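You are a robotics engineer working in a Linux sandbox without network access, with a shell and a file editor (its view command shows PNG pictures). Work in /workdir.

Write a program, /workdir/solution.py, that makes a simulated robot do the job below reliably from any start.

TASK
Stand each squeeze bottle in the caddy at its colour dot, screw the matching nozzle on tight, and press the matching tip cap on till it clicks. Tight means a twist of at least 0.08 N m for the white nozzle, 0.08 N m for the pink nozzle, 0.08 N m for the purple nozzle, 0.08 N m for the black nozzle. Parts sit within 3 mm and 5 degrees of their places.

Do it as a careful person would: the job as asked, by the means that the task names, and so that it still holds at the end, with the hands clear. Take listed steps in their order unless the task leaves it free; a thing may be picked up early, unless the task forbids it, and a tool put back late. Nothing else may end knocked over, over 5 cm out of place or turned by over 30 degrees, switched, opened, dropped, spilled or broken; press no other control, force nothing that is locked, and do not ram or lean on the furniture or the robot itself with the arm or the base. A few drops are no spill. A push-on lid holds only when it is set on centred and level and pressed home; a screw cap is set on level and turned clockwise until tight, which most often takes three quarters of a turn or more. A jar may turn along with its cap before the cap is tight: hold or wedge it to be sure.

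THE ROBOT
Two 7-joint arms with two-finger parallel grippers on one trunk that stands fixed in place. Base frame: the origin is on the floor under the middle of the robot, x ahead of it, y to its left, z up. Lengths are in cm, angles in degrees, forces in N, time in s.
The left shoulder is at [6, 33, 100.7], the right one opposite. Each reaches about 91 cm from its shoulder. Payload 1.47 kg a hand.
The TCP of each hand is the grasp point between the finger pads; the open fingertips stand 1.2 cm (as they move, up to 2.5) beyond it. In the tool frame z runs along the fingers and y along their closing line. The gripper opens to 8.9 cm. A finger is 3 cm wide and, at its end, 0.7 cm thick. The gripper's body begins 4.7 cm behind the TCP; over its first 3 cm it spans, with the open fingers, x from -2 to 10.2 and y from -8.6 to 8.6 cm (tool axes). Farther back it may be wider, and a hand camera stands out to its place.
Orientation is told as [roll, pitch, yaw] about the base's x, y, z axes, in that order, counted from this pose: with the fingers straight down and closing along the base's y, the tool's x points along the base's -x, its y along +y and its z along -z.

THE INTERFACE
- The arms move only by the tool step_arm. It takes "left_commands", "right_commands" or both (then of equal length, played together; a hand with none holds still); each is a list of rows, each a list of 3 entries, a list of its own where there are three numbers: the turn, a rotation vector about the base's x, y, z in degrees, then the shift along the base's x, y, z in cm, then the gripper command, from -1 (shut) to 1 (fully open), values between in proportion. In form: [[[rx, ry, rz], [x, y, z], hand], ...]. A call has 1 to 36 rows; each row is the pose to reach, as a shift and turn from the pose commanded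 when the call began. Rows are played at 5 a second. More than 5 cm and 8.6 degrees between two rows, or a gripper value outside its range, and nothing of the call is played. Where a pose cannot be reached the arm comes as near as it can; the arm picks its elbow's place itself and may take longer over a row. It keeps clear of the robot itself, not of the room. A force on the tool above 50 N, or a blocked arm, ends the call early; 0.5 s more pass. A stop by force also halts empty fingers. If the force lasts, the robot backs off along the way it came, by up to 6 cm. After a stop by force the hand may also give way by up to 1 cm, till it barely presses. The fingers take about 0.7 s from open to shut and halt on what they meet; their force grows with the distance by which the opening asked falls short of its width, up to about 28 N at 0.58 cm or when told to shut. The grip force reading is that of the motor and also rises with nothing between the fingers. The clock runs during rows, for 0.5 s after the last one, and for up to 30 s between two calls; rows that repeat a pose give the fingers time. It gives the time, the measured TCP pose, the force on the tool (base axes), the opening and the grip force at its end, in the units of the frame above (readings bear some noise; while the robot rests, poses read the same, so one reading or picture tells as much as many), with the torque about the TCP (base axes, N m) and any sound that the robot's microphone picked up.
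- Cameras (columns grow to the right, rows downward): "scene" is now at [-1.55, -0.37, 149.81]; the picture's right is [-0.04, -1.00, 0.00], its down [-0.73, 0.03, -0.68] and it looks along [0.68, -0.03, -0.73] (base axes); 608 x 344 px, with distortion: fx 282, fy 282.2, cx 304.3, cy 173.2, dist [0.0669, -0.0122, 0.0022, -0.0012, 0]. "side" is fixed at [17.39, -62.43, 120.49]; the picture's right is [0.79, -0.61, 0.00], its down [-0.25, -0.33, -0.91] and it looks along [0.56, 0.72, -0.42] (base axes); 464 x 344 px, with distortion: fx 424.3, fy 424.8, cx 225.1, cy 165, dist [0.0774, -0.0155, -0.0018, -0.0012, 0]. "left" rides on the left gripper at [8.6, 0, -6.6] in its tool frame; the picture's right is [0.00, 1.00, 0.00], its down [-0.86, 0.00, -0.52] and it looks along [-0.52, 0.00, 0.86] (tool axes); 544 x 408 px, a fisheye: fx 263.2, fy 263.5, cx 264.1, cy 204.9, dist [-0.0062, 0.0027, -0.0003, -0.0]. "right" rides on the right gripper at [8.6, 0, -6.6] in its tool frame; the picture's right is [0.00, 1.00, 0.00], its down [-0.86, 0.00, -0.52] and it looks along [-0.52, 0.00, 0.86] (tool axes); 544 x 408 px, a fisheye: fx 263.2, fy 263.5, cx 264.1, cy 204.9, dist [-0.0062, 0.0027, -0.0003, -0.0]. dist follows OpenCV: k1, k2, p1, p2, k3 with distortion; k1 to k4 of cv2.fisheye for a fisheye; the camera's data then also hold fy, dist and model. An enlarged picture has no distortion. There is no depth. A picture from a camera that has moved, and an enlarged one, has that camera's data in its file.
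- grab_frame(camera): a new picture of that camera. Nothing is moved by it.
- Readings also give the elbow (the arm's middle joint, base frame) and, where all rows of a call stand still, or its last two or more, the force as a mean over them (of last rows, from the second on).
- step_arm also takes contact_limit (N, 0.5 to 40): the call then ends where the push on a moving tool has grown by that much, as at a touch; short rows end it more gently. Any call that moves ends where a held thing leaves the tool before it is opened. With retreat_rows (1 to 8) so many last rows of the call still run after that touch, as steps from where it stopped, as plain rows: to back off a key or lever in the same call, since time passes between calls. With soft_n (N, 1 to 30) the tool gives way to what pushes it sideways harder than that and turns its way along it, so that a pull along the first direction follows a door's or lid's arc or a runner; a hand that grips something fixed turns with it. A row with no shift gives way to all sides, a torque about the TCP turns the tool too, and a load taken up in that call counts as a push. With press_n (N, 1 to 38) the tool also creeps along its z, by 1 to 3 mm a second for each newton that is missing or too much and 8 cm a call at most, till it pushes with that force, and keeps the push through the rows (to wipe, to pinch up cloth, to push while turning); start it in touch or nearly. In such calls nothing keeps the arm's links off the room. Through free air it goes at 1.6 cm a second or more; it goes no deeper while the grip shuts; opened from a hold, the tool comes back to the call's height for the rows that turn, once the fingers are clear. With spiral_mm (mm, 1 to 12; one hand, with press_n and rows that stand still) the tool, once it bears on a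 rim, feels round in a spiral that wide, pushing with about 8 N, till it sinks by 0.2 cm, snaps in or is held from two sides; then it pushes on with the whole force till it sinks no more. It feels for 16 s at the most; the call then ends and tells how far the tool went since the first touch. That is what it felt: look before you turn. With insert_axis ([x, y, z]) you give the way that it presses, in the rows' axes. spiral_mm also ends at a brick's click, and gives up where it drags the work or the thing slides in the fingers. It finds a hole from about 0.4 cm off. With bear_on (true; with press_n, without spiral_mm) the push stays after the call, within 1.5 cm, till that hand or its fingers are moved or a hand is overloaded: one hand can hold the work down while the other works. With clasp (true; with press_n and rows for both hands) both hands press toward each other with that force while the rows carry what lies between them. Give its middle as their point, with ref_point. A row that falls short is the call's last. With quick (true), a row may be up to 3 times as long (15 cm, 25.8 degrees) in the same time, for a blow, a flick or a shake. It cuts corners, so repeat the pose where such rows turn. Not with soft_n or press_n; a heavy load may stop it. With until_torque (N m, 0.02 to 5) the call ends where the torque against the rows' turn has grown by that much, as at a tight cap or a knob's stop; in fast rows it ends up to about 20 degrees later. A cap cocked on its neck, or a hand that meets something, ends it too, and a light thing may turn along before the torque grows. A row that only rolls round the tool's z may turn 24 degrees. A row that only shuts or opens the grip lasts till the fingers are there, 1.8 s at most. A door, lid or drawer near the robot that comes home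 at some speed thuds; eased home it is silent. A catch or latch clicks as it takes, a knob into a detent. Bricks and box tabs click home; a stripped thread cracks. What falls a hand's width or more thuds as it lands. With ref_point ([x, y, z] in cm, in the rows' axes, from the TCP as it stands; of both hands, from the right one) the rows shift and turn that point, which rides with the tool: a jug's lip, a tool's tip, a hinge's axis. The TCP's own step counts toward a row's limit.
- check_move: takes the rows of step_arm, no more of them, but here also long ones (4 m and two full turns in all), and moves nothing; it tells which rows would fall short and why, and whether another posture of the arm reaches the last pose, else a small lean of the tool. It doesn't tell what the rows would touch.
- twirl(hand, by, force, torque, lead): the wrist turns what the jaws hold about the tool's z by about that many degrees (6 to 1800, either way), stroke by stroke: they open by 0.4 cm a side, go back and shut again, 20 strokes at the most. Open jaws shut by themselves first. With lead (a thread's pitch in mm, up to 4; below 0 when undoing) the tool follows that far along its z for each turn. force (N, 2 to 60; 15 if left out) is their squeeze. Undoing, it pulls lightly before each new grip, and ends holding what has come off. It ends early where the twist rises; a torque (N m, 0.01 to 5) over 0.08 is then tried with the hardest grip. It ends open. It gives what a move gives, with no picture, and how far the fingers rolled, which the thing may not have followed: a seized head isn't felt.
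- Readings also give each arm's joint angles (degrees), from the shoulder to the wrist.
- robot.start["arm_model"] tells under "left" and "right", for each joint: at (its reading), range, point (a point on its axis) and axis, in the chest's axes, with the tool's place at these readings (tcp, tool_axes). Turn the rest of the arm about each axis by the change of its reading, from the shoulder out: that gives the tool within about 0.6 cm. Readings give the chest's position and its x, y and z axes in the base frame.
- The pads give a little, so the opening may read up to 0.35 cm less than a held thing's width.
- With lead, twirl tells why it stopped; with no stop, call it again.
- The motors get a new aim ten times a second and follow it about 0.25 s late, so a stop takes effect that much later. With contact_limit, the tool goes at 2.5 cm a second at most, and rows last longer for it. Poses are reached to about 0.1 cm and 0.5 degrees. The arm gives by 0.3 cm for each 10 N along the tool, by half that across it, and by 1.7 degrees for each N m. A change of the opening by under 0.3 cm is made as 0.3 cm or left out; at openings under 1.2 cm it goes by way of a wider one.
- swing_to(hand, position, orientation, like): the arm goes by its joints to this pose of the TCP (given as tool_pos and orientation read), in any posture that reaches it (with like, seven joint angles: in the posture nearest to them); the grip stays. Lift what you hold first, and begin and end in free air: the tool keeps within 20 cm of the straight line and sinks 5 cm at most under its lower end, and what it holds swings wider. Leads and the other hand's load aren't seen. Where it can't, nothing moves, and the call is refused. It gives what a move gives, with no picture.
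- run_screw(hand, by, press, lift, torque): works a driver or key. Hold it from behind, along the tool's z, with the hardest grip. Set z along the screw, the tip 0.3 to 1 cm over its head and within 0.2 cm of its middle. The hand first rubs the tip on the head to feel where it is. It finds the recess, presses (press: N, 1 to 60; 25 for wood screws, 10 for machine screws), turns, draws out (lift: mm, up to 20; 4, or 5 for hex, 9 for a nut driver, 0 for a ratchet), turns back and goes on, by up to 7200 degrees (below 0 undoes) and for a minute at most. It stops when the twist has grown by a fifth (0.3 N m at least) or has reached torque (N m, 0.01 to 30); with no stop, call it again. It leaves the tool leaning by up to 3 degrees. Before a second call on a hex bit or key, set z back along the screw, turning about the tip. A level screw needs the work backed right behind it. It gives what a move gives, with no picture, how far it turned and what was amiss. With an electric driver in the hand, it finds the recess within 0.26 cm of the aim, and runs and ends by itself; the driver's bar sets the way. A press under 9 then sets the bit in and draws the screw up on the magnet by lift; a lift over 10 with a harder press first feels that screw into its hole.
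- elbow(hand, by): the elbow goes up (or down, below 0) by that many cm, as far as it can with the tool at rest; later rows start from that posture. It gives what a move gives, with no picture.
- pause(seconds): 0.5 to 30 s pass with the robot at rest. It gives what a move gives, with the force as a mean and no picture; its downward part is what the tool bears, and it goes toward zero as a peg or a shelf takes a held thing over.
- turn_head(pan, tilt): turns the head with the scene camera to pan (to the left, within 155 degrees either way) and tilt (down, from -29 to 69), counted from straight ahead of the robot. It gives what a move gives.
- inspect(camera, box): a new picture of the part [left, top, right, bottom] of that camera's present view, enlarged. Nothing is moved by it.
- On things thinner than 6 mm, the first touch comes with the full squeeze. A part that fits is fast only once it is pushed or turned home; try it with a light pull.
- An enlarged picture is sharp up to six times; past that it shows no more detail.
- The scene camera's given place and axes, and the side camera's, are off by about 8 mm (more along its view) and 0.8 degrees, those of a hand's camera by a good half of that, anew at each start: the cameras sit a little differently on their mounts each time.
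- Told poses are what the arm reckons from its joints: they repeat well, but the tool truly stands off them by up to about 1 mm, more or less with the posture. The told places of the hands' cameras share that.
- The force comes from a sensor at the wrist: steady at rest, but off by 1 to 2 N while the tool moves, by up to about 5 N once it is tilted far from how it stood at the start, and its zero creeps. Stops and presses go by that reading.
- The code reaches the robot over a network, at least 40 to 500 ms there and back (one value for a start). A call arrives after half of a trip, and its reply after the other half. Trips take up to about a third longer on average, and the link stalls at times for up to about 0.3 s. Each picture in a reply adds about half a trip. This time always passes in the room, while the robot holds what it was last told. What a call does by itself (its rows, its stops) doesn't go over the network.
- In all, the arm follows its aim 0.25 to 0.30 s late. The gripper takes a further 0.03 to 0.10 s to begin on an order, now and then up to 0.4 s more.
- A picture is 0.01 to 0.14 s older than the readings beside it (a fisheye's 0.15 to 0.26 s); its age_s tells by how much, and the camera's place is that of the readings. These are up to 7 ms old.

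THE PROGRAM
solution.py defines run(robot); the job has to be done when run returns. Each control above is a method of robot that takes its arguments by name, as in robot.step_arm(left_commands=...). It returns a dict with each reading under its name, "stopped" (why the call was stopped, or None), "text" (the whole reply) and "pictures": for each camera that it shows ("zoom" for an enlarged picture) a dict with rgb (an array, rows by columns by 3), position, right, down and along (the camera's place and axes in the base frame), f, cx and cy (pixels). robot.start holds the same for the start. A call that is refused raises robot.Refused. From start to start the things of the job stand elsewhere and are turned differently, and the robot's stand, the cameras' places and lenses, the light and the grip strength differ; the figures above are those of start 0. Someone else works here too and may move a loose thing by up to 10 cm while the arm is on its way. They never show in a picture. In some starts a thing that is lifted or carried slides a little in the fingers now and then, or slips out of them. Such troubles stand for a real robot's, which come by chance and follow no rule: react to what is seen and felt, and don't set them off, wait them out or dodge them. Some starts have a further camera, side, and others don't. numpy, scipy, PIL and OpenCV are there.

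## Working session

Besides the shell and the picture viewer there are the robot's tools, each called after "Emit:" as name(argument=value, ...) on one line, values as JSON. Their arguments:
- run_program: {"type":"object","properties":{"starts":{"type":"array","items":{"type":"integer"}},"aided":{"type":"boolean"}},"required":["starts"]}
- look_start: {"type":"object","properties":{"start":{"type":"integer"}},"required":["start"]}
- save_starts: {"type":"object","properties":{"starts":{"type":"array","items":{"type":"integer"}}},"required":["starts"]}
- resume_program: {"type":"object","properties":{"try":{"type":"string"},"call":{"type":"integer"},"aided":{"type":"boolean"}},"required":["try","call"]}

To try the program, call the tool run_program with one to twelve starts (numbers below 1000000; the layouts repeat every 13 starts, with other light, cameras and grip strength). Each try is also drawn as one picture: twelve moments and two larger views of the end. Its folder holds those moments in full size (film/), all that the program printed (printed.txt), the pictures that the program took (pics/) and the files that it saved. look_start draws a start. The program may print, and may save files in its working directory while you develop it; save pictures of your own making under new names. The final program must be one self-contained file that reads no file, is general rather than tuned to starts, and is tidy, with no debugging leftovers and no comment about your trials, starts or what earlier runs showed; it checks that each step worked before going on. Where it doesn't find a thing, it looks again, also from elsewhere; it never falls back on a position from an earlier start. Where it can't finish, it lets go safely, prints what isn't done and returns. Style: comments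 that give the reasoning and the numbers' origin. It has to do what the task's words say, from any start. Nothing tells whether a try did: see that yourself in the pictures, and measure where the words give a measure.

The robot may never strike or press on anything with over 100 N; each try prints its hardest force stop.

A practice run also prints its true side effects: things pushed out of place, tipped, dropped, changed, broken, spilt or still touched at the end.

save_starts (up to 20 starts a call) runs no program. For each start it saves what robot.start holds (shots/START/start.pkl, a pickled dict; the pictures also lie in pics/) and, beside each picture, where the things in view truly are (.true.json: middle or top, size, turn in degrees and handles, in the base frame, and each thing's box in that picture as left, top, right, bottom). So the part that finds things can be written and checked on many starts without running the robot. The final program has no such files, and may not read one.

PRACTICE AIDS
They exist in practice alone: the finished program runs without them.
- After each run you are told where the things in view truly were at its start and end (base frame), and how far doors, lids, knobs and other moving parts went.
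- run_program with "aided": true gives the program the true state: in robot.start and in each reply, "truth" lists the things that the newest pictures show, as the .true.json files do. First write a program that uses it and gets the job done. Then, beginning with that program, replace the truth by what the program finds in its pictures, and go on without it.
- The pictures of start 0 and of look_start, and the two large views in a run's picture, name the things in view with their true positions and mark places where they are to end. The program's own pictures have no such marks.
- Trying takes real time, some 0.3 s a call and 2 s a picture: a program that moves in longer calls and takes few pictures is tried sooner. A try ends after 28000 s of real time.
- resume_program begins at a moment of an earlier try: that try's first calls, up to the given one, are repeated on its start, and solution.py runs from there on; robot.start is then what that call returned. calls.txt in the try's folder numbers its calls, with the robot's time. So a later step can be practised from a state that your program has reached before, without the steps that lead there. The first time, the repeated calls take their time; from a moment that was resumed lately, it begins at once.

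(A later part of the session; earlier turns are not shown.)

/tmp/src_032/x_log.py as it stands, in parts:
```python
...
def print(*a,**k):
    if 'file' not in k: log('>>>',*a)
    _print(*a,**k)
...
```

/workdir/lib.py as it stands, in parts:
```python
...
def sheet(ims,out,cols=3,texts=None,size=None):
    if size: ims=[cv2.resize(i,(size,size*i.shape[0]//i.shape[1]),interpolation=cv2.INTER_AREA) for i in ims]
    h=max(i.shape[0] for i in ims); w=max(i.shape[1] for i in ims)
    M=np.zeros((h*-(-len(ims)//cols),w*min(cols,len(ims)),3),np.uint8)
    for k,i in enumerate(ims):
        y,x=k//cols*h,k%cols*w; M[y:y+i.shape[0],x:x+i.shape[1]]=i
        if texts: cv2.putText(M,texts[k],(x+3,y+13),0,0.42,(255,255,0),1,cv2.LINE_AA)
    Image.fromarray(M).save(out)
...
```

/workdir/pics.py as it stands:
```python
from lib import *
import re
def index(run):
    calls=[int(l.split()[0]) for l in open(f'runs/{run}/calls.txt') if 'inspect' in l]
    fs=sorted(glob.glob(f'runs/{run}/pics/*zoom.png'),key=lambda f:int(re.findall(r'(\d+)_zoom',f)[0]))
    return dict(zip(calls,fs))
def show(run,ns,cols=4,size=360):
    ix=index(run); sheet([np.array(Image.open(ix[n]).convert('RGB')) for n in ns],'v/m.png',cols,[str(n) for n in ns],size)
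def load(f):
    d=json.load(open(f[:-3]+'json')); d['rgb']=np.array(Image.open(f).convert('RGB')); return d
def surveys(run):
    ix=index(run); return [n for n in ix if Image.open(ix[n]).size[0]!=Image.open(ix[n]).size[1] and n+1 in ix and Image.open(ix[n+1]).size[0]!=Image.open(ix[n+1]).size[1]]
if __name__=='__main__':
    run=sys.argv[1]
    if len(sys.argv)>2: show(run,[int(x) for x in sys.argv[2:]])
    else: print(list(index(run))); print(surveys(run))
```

View /workdir/v/m.png

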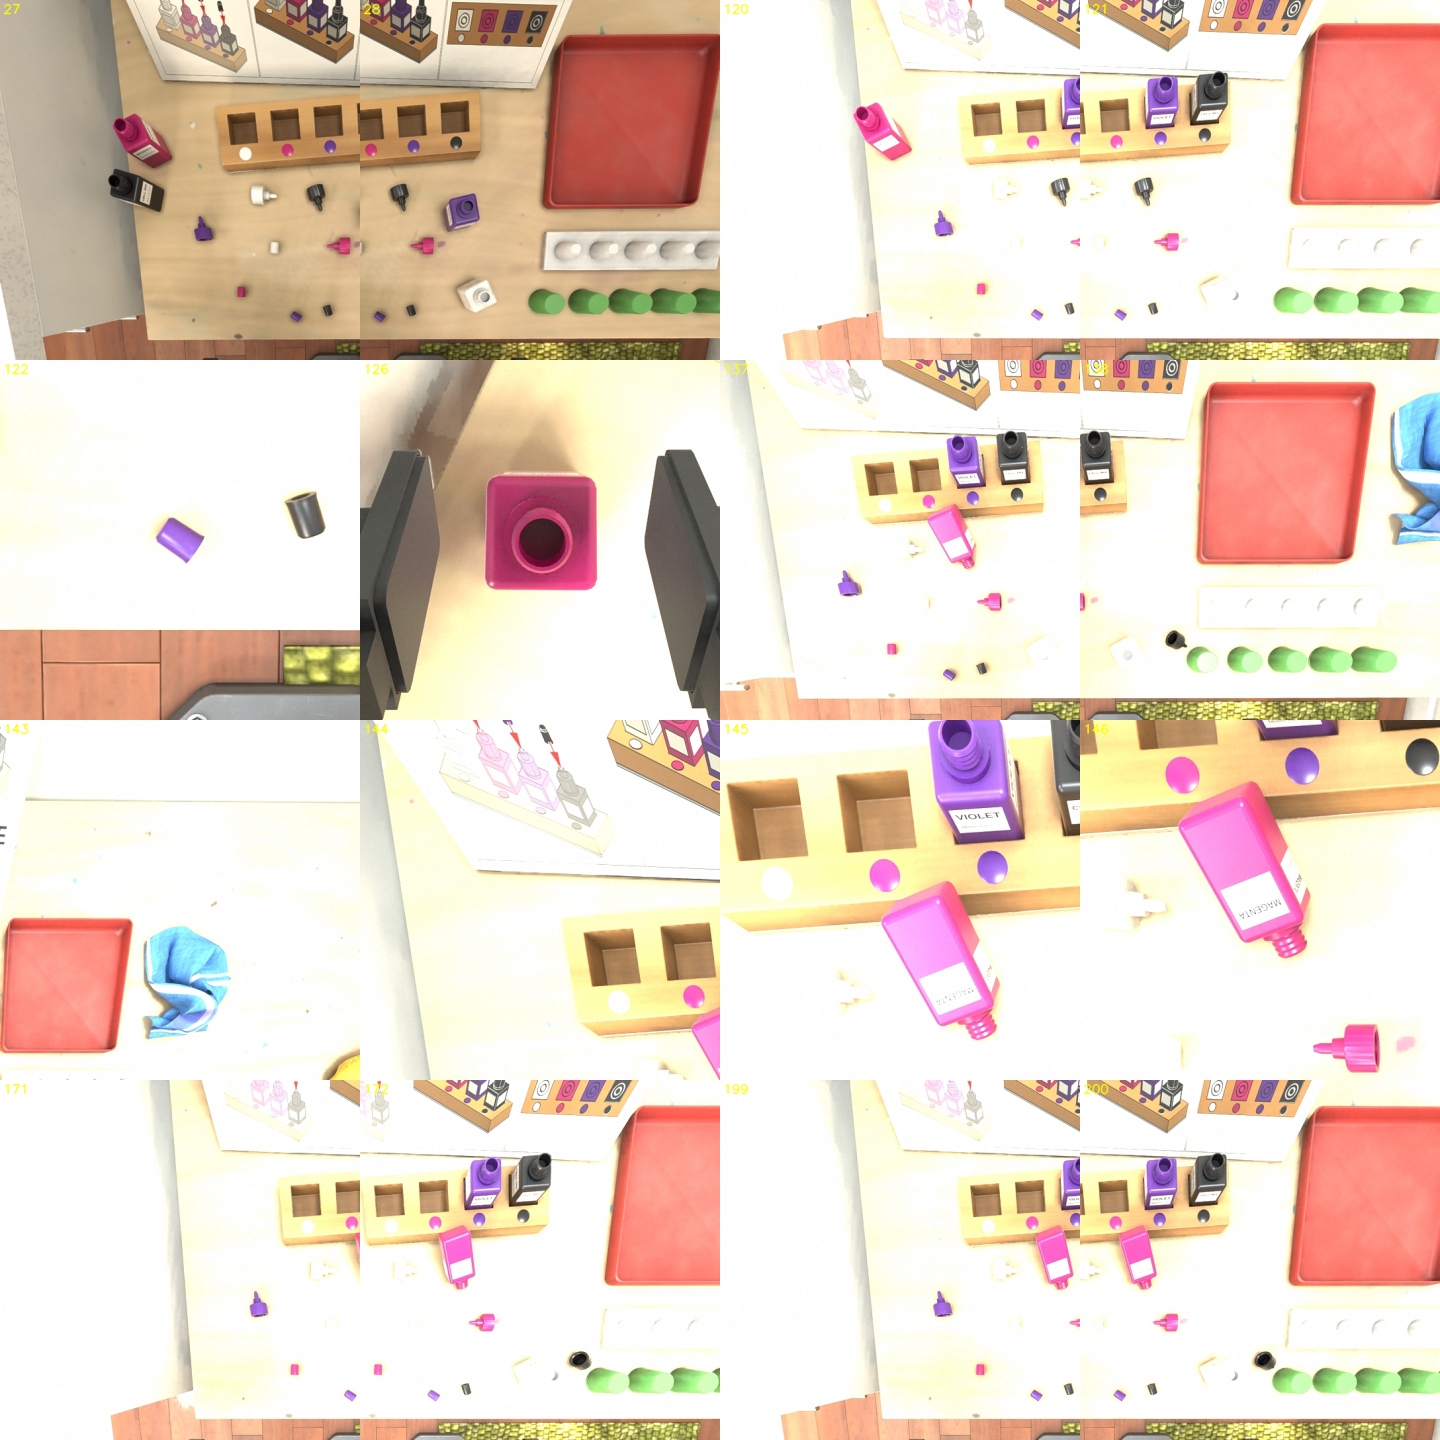

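```bash
cd /workdir && python - <<'E'
from pics import *
run='032_start171'; ix=index(run)
fs=[f'runs/{run}/pics/000_{c}.png' for c in ('left','right','scene')]+[ix[n] for n in (16,23,53,64,75,86,87,93,97,105,106,109,115)]
sheet([np.array(Image.open(f).convert('RGB')) for f in fs],'v/m.png',4,['left','right','scene']+[str(n) for n in (16,23,53,64,75,86,87,93,97,105,106,109,115)],330)
print(load(ix[120]).keys())
# share of clipped pixels over time, for all clean runs
for r in sorted(glob.glob('runs/0[23][0-9]_start1??')):
    r=r[5:]
    if int(r[:3]) not in (21,26,32): continue
    try: ix=index(r)
    except Exception as e: continue
    c=np.array([(np.array(Image.open(f).convert('RGB'))[::6,::6].min(-1)>=250).mean() for f in list(ix.values())[::3]])
    s=[(np.array(Image.open(f'runs/{r}/pics/000_{c}.png').convert('RGB')).mean()).round() for c in ('left','right')]
    print(r,np.percentile(c,[50,80,100]).round(2),s)
E
```

```text
dict_keys(['position', 'right', 'down', 'along', 'f', 'cx', 'cy', 'age_s', 'rgb'])
021_start141 [0.   0.   0.04] [np.float64(109.0), np.float64(121.0)]
021_start142 [0.   0.   0.01] [np.float64(118.0), np.float64(105.0)]
021_start143 [0. 0. 0.] [np.float64(93.0), np.float64(92.0)]
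021_start144 [0.   0.   0.05] [np.float64(101.0), np.float64(102.0)]
021_start145 [0.01 0.03 0.26] [np.float64(141.0), np.float64(116.0)]
021_start146 [0.   0.   0.02] [np.float64(112.0), np.float64(90.0)]
021_start147 [0.   0.   0.01] [np.float64(105.0), np.float64(91.0)]
021_start148 [0.   0.   0.02] [np.float64(96.0), np.float64(91.0)]
021_start149 [0.   0.   0.02] [np.float64(118.0), np.float64(119.0)]
021_start150 [0.   0.   0.06] [np.float64(125.0), np.float64(130.0)]
021_start151 [0.   0.   0.02] [np.float64(118.0), np.float64(100.0)]
021_start152 [0.   0.   0.08] [np.float64(118.0), np.float64(125.0)]
026_start153 [0. 0. 0.] [np.float64(101.0), np.float64(106.0)]
026_start154 [0.   0.   0.04] [np.float64(108.0), np.float64(110.0)]
026_start155 [0.   0.   0.01] [np.float64(115.0), np.float64(117.0)]
026_start156 [0.   0.   0.02] [np.float64(124.0), np.float64(119.0)]
026_start157 [0.   0.   0.04] [np.float64(119.0), np.float64(129.0)]
026_start158 [0.   0.   0.04] [np.float64(118.0), np.float64(116.0)]
026_start159 [0.   0.   0.02] [np.float64(115.0), np.float64(108.0)]
026_start160 [0. 0. 0.] [np.float64(101.0), np.float64(107.0)]
026_start161 [0. 0. 0.] [np.float64(112.0), np.float64(113.0)]
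026_start162 [0.   0.   0.02] [np.float64(116.0), np.float64(116.0)]
026_start163 [0.   0.   0.01] [np.float64(106.0), np.float64(116.0)]
026_start164 [0.   0.   0.02] [np.float64(134.0), np.float64(97.0)]
032_start165 [0.   0.   0.01] [np.float64(111.0), np.float64(116.0)]
032_start166 [0. 0. 0.] [np.float64(104.0), np.float64(95.0)]
032_start167 [0.   0.   0.01] [np.float64(116.0), np.float64(108.0)]
032_start168 [0.  0.  0.1] [np.float64(104.0), np.float64(143.0)]
032_start169 [0.   0.   0.01] [np.float64(119.0), np.float64(114.0)]
032_start170 [0.   0.   0.03] [np.float64(114.0), np.float64(102.0)]
032_start171 [0.47 0.58 0.95] [np.float64(193.0), np.float64(125.0)]
032_start172 [0. 0. 0.] [np.float64(111.0), np.float64(112.0)]
032_start173 [0.   0.   0.05] [np.float64(112.0), np.float64(108.0)]
032_start174 [0.   0.   0.03] [np.float64(105.0), np.float64(88.0)]
032_start175 [0.   0.   0.04] [np.float64(128.0), np.float64(115.0)]
032_start176 [0.   0.   0.02] [np.float64(126.0), np.float64(114.0)]
```

View /workdir/v/m.png

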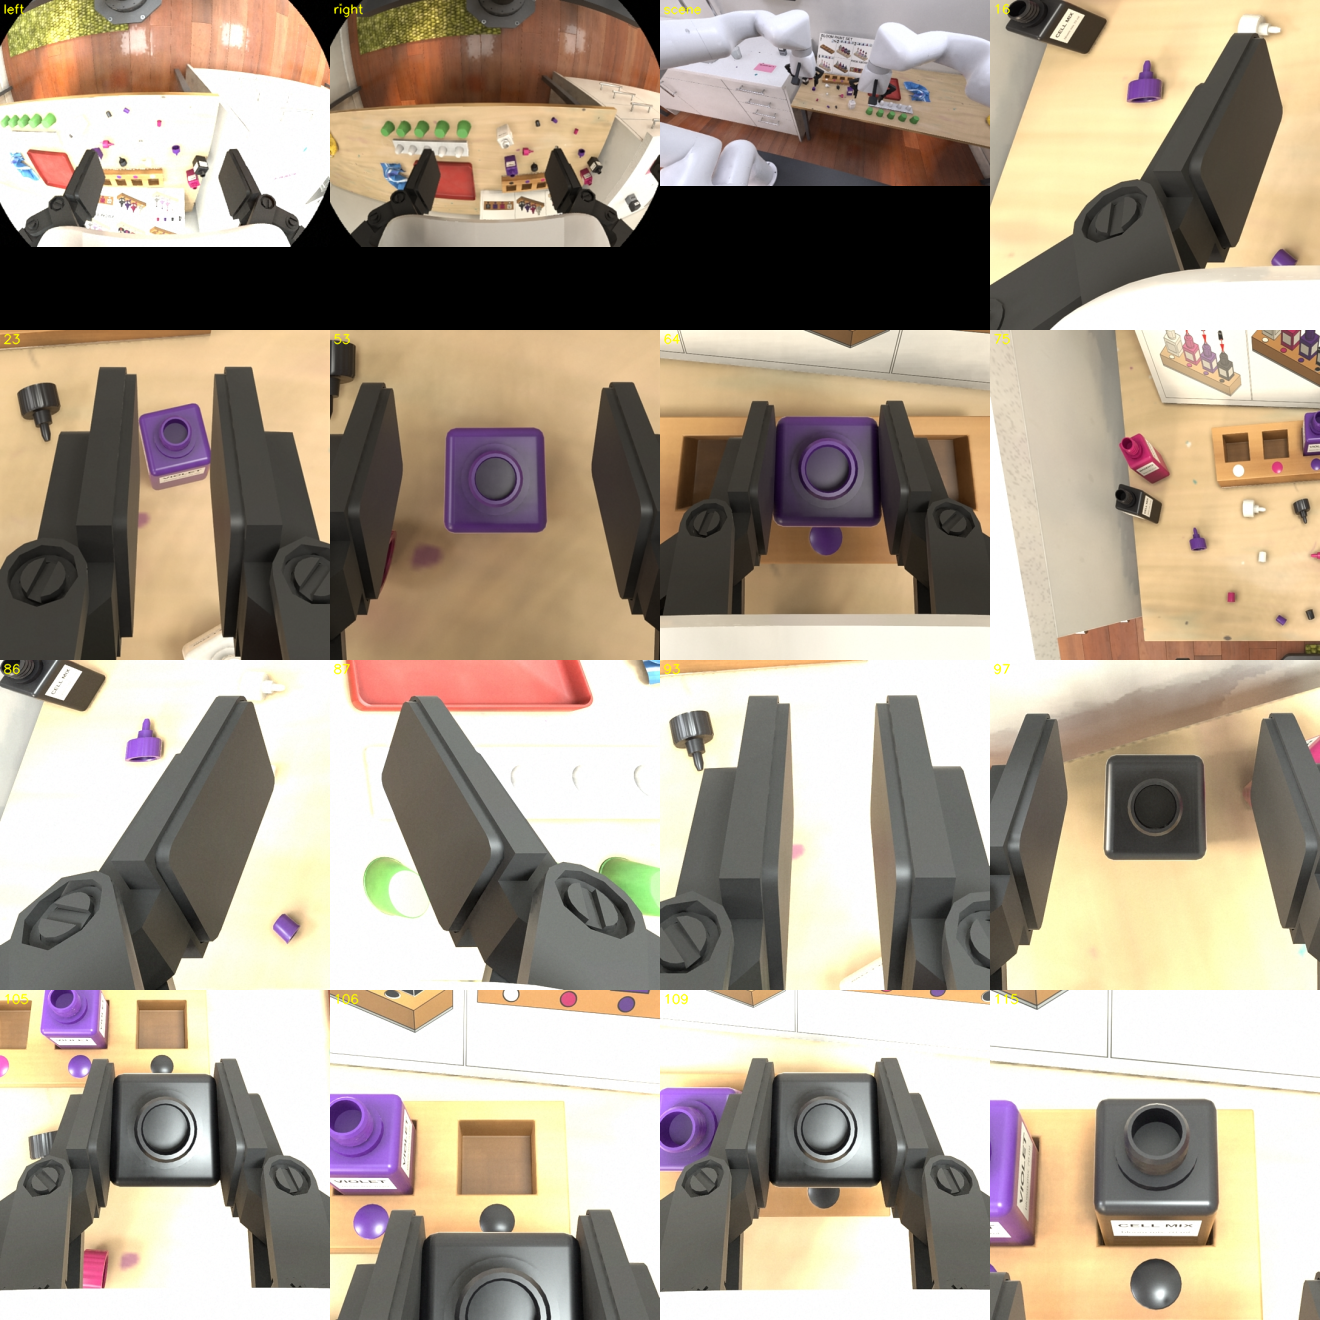

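Emit:
save_starts(starts=[1000,1001,1002,1003,1004,1005,1006,1007,1008,1009,1010,1011,1012,1013,1014,1015,1016,1017,1018,1019])

```text
shots/1000: start.pkl, pics/000_scene.true.json, pics/000_right.true.json, pics/000_left.true.json, pics/000_side.true.json
shots/1001: start.pkl, pics/000_scene.true.json, pics/000_right.true.json, pics/000_left.true.json, pics/000_side.true.json
shots/1002: start.pkl, pics/000_scene.true.json, pics/000_right.true.json, pics/000_left.true.json, pics/000_side.true.json
shots/1003: start.pkl, pics/000_scene.true.json, pics/000_right.true.json, pics/000_left.true.json, pics/000_side.true.json
shots/1004: start.pkl, pics/000_scene.true.json, pics/000_right.true.json, pics/000_left.true.json, pics/000_side.true.json
shots/1005: start.pkl, pics/000_scene.true.json, pics/000_right.true.json, pics/000_left.true.json, pics/000_side.true.json
shots/1006: start.pkl, pics/000_scene.true.json, pics/000_right.true.json, pics/000_left.true.json, pics/000_side.true.json
shots/1007: start.pkl, pics/000_scene.true.json, pics/000_right.true.json, pics/000_left.true.json, pics/000_side.true.json
shots/1008: start.pkl, pics/000_scene.true.json, pics/000_right.true.json, pics/000_left.true.json, pics/000_side.true.json
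shots/1009: start.pkl, pics/000_scene.true.json, pics/000_right.true.json, pics/000_left.true.json, pics/000_side.true.json
shots/1010: start.pkl, pics/000_scene.true.json, pics/000_right.true.json, pics/000_left.true.json, pics/000_side.true.json
shots/1011: start.pkl, pics/000_scene.true.json, pics/000_right.true.json, pics/000_left.true.json, pics/000_side.true.json
shots/1012: start.pkl, pics/000_scene.true.json, pics/000_right.true.json, pics/000_left.true.json, pics/000_side.true.json
shots/1013: start.pkl, pics/000_scene.true.json, pics/000_right.true.json, pics/000_left.true.json, pics/000_side.true.json
shots/1014: start.pkl, pics/000_scene.true.json, pics/000_right.true.json, pics/000_left.true.json, pics/000_side.true.json
shots/1015: start.pkl, pics/000_scene.true.json, pics/000_right.true.json, pics/000_left.true.json, pics/000_side.true.json
shots/1016: start.pkl, pics/000_scene.true.json, pics/000_right.true.json, pics/000_left.true.json, pics/000_side.true.json
shots/1017: start.pkl, pics/000_scene.true.json, pics/000_right.true.json, pics/000_left.true.json, pics/000_side.true.json
shots/1018: start.pkl, pics/000_scene.true.json, pics/000_right.true.json, pics/000_left.true.json, pics/000_side.true.json
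shots/1019: start.pkl, pics/000_scene.true.json, pics/000_right.true.json, pics/000_left.true.json, pics/000_side.true.json
```

Emit:
save_starts(starts=[1020,1021,1022,1023,1024,1025,1026,1027,1028,1029,1030,1031,1032,1033,1034,1035,1036,1037,1038,1039])

```text
shots/1020: start.pkl, pics/000_scene.true.json, pics/000_right.true.json, pics/000_left.true.json, pics/000_side.true.json
shots/1021: start.pkl, pics/000_scene.true.json, pics/000_right.true.json, pics/000_left.true.json, pics/000_side.true.json
shots/1022: start.pkl, pics/000_scene.true.json, pics/000_right.true.json, pics/000_left.true.json, pics/000_side.true.json
shots/1023: start.pkl, pics/000_scene.true.json, pics/000_right.true.json, pics/000_left.true.json, pics/000_side.true.json
shots/1024: start.pkl, pics/000_scene.true.json, pics/000_right.true.json, pics/000_left.true.json, pics/000_side.true.json
shots/1025: start.pkl, pics/000_scene.true.json, pics/000_right.true.json, pics/000_left.true.json, pics/000_side.true.json
shots/1026: start.pkl, pics/000_scene.true.json, pics/000_right.true.json, pics/000_left.true.json, pics/000_side.true.json
shots/1027: start.pkl, pics/000_scene.true.json, pics/000_right.true.json, pics/000_left.true.json, pics/000_side.true.json
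shots/1028: start.pkl, pics/000_scene.true.json, pics/000_right.true.json, pics/000_left.true.json, pics/000_side.true.json
shots/1029: start.pkl, pics/000_scene.true.json, pics/000_right.true.json, pics/000_left.true.json, pics/000_side.true.json
shots/1030: start.pkl, pics/000_scene.true.json, pics/000_right.true.json, pics/000_left.true.json, pics/000_side.true.json
shots/1031: start.pkl, pics/000_scene.true.json, pics/000_right.true.json, pics/000_left.true.json, pics/000_side.true.json
shots/1032: start.pkl, pics/000_scene.true.json, pics/000_right.true.json, pics/000_left.true.json, pics/000_side.true.json
shots/1033: start.pkl, pics/000_scene.true.json, pics/000_right.true.json, pics/000_left.true.json, pics/000_side.true.json
shots/1034: start.pkl, pics/000_scene.true.json, pics/000_right.true.json, pics/000_left.true.json, pics/000_side.true.json
shots/1035: start.pkl, pics/000_scene.true.json, pics/000_right.true.json, pics/000_left.true.json, pics/000_side.true.json
shots/1036: start.pkl, pics/000_scene.true.json, pics/000_right.true.json, pics/000_left.true.json, pics/000_side.true.json
shots/1037: start.pkl, pics/000_scene.true.json, pics/000_right.true.json, pics/000_left.true.json, pics/000_side.true.json
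shots/1038: start.pkl, pics/000_scene.true.json, pics/000_right.true.json, pics/000_left.true.json, pics/000_side.true.json
shots/1039: start.pkl, pics/000_scene.true.json, pics/000_right.true.json, pics/000_left.true.json, pics/000_side.true.json
```

```bash
cd /workdir; ls; wc -l src/*
```

```text
dev.py
e1.py
e2.py
e3.py
e4.py
e5.py
e6.py
e7.py
e8.py
e9.py
ed.py
ev.py
inj.py
inject.txt
lg.sh
lib.py
limit.txt
log.txt
mk.sh
mont.py
mounts.pkl
pics
pics.py
runs
shots
solution.py
src
start0
summ.py
t1.py
t10.py
t11.py
t12.py
t13.py
t14.py
t15.py
t16.py
t17.py
t18.py
t19.py
t2.py
t20.py
t21.py
t22.py
t23.py
t3.py
t4.py
t4b.py
t5.py
t6.py
t7.py
t8.py
t9.py
tr.py
v
   101 src/a_geom.py
   130 src/b_arm.py
   157 src/c_fit.py
   153 src/d_things.py
   251 src/e_scene.py
   387 src/f_move.py
   156 src/g_hand.py
   498 src/h_job.py
   137 src/k0.py
   119 src/x_dev.py
   133 src/x_log.py
  2222 total
```

```bash
cd /workdir; cat src/a_geom.py src/c_fit.py
```

```text
"""Stand four squeeze bottles in their caddy, screw their nozzles on, and press their tip caps on.

One arm works at a time. Before each part it maps the table with its hand camera, since anything may have been moved, and
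finds the parts by their colour and outline. A planner then picks the arm, the grasp and the postures that bring the part
upright to its place past everything else. Close-ups correct the aim; a touch at the right height tells that a part sits,
the wrist's torque that a nozzle is tight, and the microphone that a cap has clicked. After any trouble the hand is
emptied and the table is looked at afresh. Lengths are in cm, angles in degrees; poses are 4 by 4 matrices.
"""
import collections
import itertools
import math
import warnings

import cv2
import numpy as np
from scipy import ndimage, sparse, spatial, stats
from scipy.spatial.transform import Rotation

UP = np.array([0.0, 0.0, 1.0])
DOWN = np.diag([-1.0, 1.0, -1.0])       # the tool's axes at orientation [0, 0, 0]


class Trouble(Exception):
    """A step did not work; the caller looks again and decides what comes next."""


class Slip(Trouble):
    """The held part has left the fingers."""


# ---------------------------------------------------------------- poses (cm, degrees)

def unit(v):
    return v / np.linalg.norm(v, axis=-1, keepdims=True)


def rot(v):
    return Rotation.from_rotvec(np.radians(np.asarray(v, float))).as_matrix()


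def rotvec(R):
    return np.degrees(Rotation.from_matrix(R).as_rotvec())


def pose(R, p):
    T = np.eye(4)
    T[:3, :3], T[:3, 3] = R, p
    return T


def apply(T, points):
    return np.asarray(points, float) @ T[:3, :3].T + T[:3, 3]


def shifted(T, d):
    return pose(T[:3, :3], T[:3, 3] + d)


def turned(T, v, about):
    R = rot(v)
    return pose(R @ T[:3, :3], R @ (T[:3, 3] - about) + about)


def between(A, B, s):
    v = rotvec(B[:3, :3] @ A[:3, :3].T)
    return pose(rot(v * s) @ A[:3, :3], A[:3, 3] + (B[:3, 3] - A[:3, 3]) * s)


def apart(A, B):
    """How far two poses differ: centimetres and degrees."""
    return math.dist(A[:3, 3], B[:3, 3]), np.linalg.norm(rotvec(A[:3, :3] @ B[:3, :3].T))


def heading(az):
    return np.array([math.cos(math.radians(az)), math.sin(math.radians(az)), 0.0])


def azimuth(v):
    return math.degrees(math.atan2(v[1], v[0]))


def wrap(angle, period=360.0):
    return (angle + period / 2) % period - period / 2


def tool_axes(az, lean):
    """Fingers closing level, the camera toward azimuth az, the fingers leaning that way from straight down."""
    return rot([0, 0, az]) @ rot([0, -lean, 0]) @ np.diag([1.0, -1.0, -1.0])


def spin(axis, degrees):
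    """Rotation matrices about the y (1) or z (2) axis for an array of angles."""
    a = np.radians(degrees)
    i, j = (2, 0) if axis == 1 else (0, 1)
    R = np.zeros(np.shape(a) + (3, 3))
    R[..., axis, axis] = 1
    R[..., i, i] = R[..., j, j] = np.cos(a)
    R[..., j, i], R[..., i, j] = np.sin(a), -np.sin(a)
    return R


# ---------------------------------------------------------------- fitting shapes to pictures

class View:
    """An enlarged, hence undistorted, picture with its camera's pose (axes: right, down, along)."""

    def __init__(self, picture, camera):
        self.rgb = picture["rgb"].astype(np.float32)
        self.smooth = cv2.GaussianBlur(self.rgb, (0, 0), 0.9)
        self.f, self.centre = picture["f"], np.array([picture["cx"], picture["cy"]])
        self.camera = camera

    @property
    def eye(self):
        return self.camera[:3, 3]

    def project(self, points):
        p = (np.asarray(points) - self.eye) @ self.camera[:3, :3]
        return self.centre + self.f * p[..., :2] / np.maximum(p[..., 2:], 0.5)

    def locate(self, uv, z):
        """The point at height z that is seen at this pixel."""
        ray = self.camera[:3, :3] @ np.r_[(uv - self.centre) / self.f, 1]
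        return self.eye + ray * (z - self.eye[2]) / ray[2]

    def shows(self, uv, border=3):
        return np.all((uv > border) & (uv < np.array(self.rgb.shape[1::-1]) - 1 - border), axis=-1)

    def scale(self, point):
        """Pixels to the centimetre at that point."""
        return self.f / ((point - self.eye) @ self.camera[:3, 2])


def sample(image, uv):
    return cv2.remap(image, uv.astype(np.float32), None, cv2.INTER_LINEAR, borderMode=cv2.BORDER_REPLICATE)


class Piece:
    """A convex piece of a thing. A flat one stands for a rim or a mark, and hides nothing."""

    def __init__(self, points):
        self.points = np.array(points, float)
        flat = np.ptp(self.points, axis=0).min() < 1e-6
        self.planes = None if flat else np.unique(spatial.ConvexHull(self.points).equations.round(4), axis=0)

    def hides(self, eye, points):
        if self.planes is None:
            return np.zeros(len(points), bool)
        normals, offsets = self.planes[:, :3].T, self.planes[:, 3] + 0.012      # shrunk, so as not to hide its own rims
        a, b = eye @ normals + offsets, points @ normals + offsets
        t = a / (a - b + 1e-12)
        return np.where(a > b, t, 0).max(1).clip(0) < np.where(a > b, 1, t).min(1).clip(max=1)


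def lathe(*rings, at=(0, 0)):
    """A turned piece from its (radius, height) rings."""
    return Piece([np.r_[at, z] + r * heading(a) for r, z in rings for a in range(0, 360, 10)])


def cuboid(xs, ys, zs):
    return Piece(list(itertools.product(xs, ys, zs)))


def outline(view, T, shape, screens=()):
    """Points, in the shape's own frame, on the visible outlines of its pieces, and their outward normals in the
    picture. `screens` are (pose, shape) pairs that may stand in the way."""
    points, normals = [], []
    step = np.ptp(view.project(apply(T, np.vstack([p.points for p in shape]))), axis=0).max().clip(70, 500) / 70
    for piece in shape:
        uv = view.project(apply(T, piece.points))
        loop = cv2.convexHull(uv.astype(np.float32), returnPoints=False)[:, 0]
        sides = uv[np.roll(loop, -1)] - uv[loop]
        ends = np.r_[0, np.cumsum(np.linalg.norm(sides, axis=1))]
        s = np.arange(step / 2, ends[-1], step)
        i = np.searchsorted(ends, s) - 1
        share = ((s - ends[i]) / (ends[i + 1] - ends[i]))[:, None]
        points.append((1 - share) * piece.points[loop[i]] + share * piece.points[np.roll(loop, -1)[i]])
        normals.append(unit(sides[i])[:, ::-1] * [1, -1])
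    points, normals = np.vstack(points), np.vstack(normals)
    world = apply(T, points)
    seen = view.shows(view.project(world))
    for at, pieces in [(T, shape), *screens]:
        back = np.linalg.inv(at)
        eye, there = apply(back, view.eye), apply(back, world)
        for piece in pieces:
            seen[seen] = ~piece.hides(eye, there[seen])
    return points[seen], normals[seen]


def edges_across(view, uv, normals, reach):
    """Along each normal, at whole pixels from -reach to reach: how clear an edge lies there (0 to 1), and exactly where."""
    t = np.arange(-reach - 2, reach + 3)
    line = uv[:, None] + t[:, None] * normals[:, None]
    beside = normals[:, None, ::-1] * [1.5, -1.5]
    left, middle, right = (sample(view.smooth, line + k * beside) for k in (-1, 0, 1))
    mean = (left + middle + right) / 3
    across = np.linalg.norm(mean[:, 2:] - mean[:, :-2], axis=-1) / 2
    slant = np.linalg.norm(right - left, axis=-1)[:, 2:-2] / 3
    a, b, c = across[:, :-2], across[:, 1:-1], across[:, 2:]
    # Contrast counts against the brightness there, since edges on dark things are fainter.
    strength = (b - slant).clip(0) / (1.2 + mean[:, 2:-2].mean(-1) / 50)
    clear = np.where((b > a) & (b >= c), strength ** 2 / (1 + strength ** 2), 0)
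    return clear, t[2:-2] + (0.5 * (c - a) / (2 * b - a - c + 1e-6)).clip(-0.5, 0.5)


def fit(T, sights, shifts, turns=(), pivot=(0, 0, 0)):
    """Move a shape from pose T till its outline lies on edges. `sights` are (view, shape, screens). It may move by
    about each of the `shifts` (vectors, cm) and `turns` (rotation vectors, degrees, about the shape's point `pivot`)
    either way. Returns the pose, and how much of the outline lies on an edge (0 to 1)."""
    ways = np.array([np.r_[s, 0, 0, 0] for s in shifts] + [np.r_[0, 0, 0, r] for r in turns], float)
    n, pivot = len(ways), apply(T, pivot)
    trials = np.random.default_rng(0).uniform(-1, 1, (min(4000, 14 ** n), n))

    def moved(x):
        return shifted(turned(T, x @ ways[:, 3:], pivot), x @ ways[:, :3])

    def measure(x, spread):
        """How far each outline point moves along its normal with each freedom (pixels), and the edges near it."""
        now, parts = moved(x), []
        for view, shape, screens in sights:
            points, normals = outline(view, now, shape, screens)
            if len(points):
                uv = view.project(apply(now, points))
                J = [np.sum((view.project(apply(moved(x + d), points)) - uv) * normals, 1) * 100 for d in np.eye(n) / 100]
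                parts.append((view, uv, normals, np.array(J).T))
        if sum(len(p[1]) for p in parts) < 20:
            return None
        J = np.vstack([p[3] for p in parts])
        reach = int(min(150, spread * np.abs(J).sum(1).max())) + 5
        clear, where = zip(*(edges_across(*p[:3], reach) for p in parts))
        return J, reach, np.vstack(clear), np.vstack(where)

    x = np.zeros(n)
    # First a vote among many poses in a shrinking range, which stray edges cannot lead off ...
    for spread in (1.0, 0.5, 0.25, 0.1):
        found = measure(x, spread)
        if found is None:
            return T, 0.0
        J, reach, clear, _ = found
        slack = max(1.2, spread * np.linalg.norm(J, axis=1).mean() * len(trials) ** (-1 / n))
        t = np.arange(-int(2 * slack) - 1, int(2 * slack) + 2)
        near = np.max([np.roll(clear, k, 1) * math.exp(-0.5 * (k / slack) ** 2) for k in t], axis=0)
        steps = np.vstack([np.zeros(n), trials * spread])
        cells = np.rint(steps @ J.T + reach).astype(int).clip(0, 2 * reach)
        votes = near[np.arange(len(J)), cells].mean(1) - 0.03 * np.sum((x + steps) ** 2, 1)
        x = x + steps[votes.argmax()]
    # ... then least squares on the nearest edges.
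    for slack in (2.5, 1.8, 1.3, 1.3):
        found = measure(x, 0)
        if found is None:
            return T, 0.0
        J, _, clear, where = found
        weights = clear * np.exp(-0.5 * (where / slack) ** 2)
        weight, miss = weights.max(1), where[np.arange(len(J)), weights.argmax(1)]
        x = x + np.linalg.solve((J.T * weight) @ J + 20 * np.eye(n), J.T @ (weight * miss) - 20 * x)
    return moved(x), weight.mean()
```

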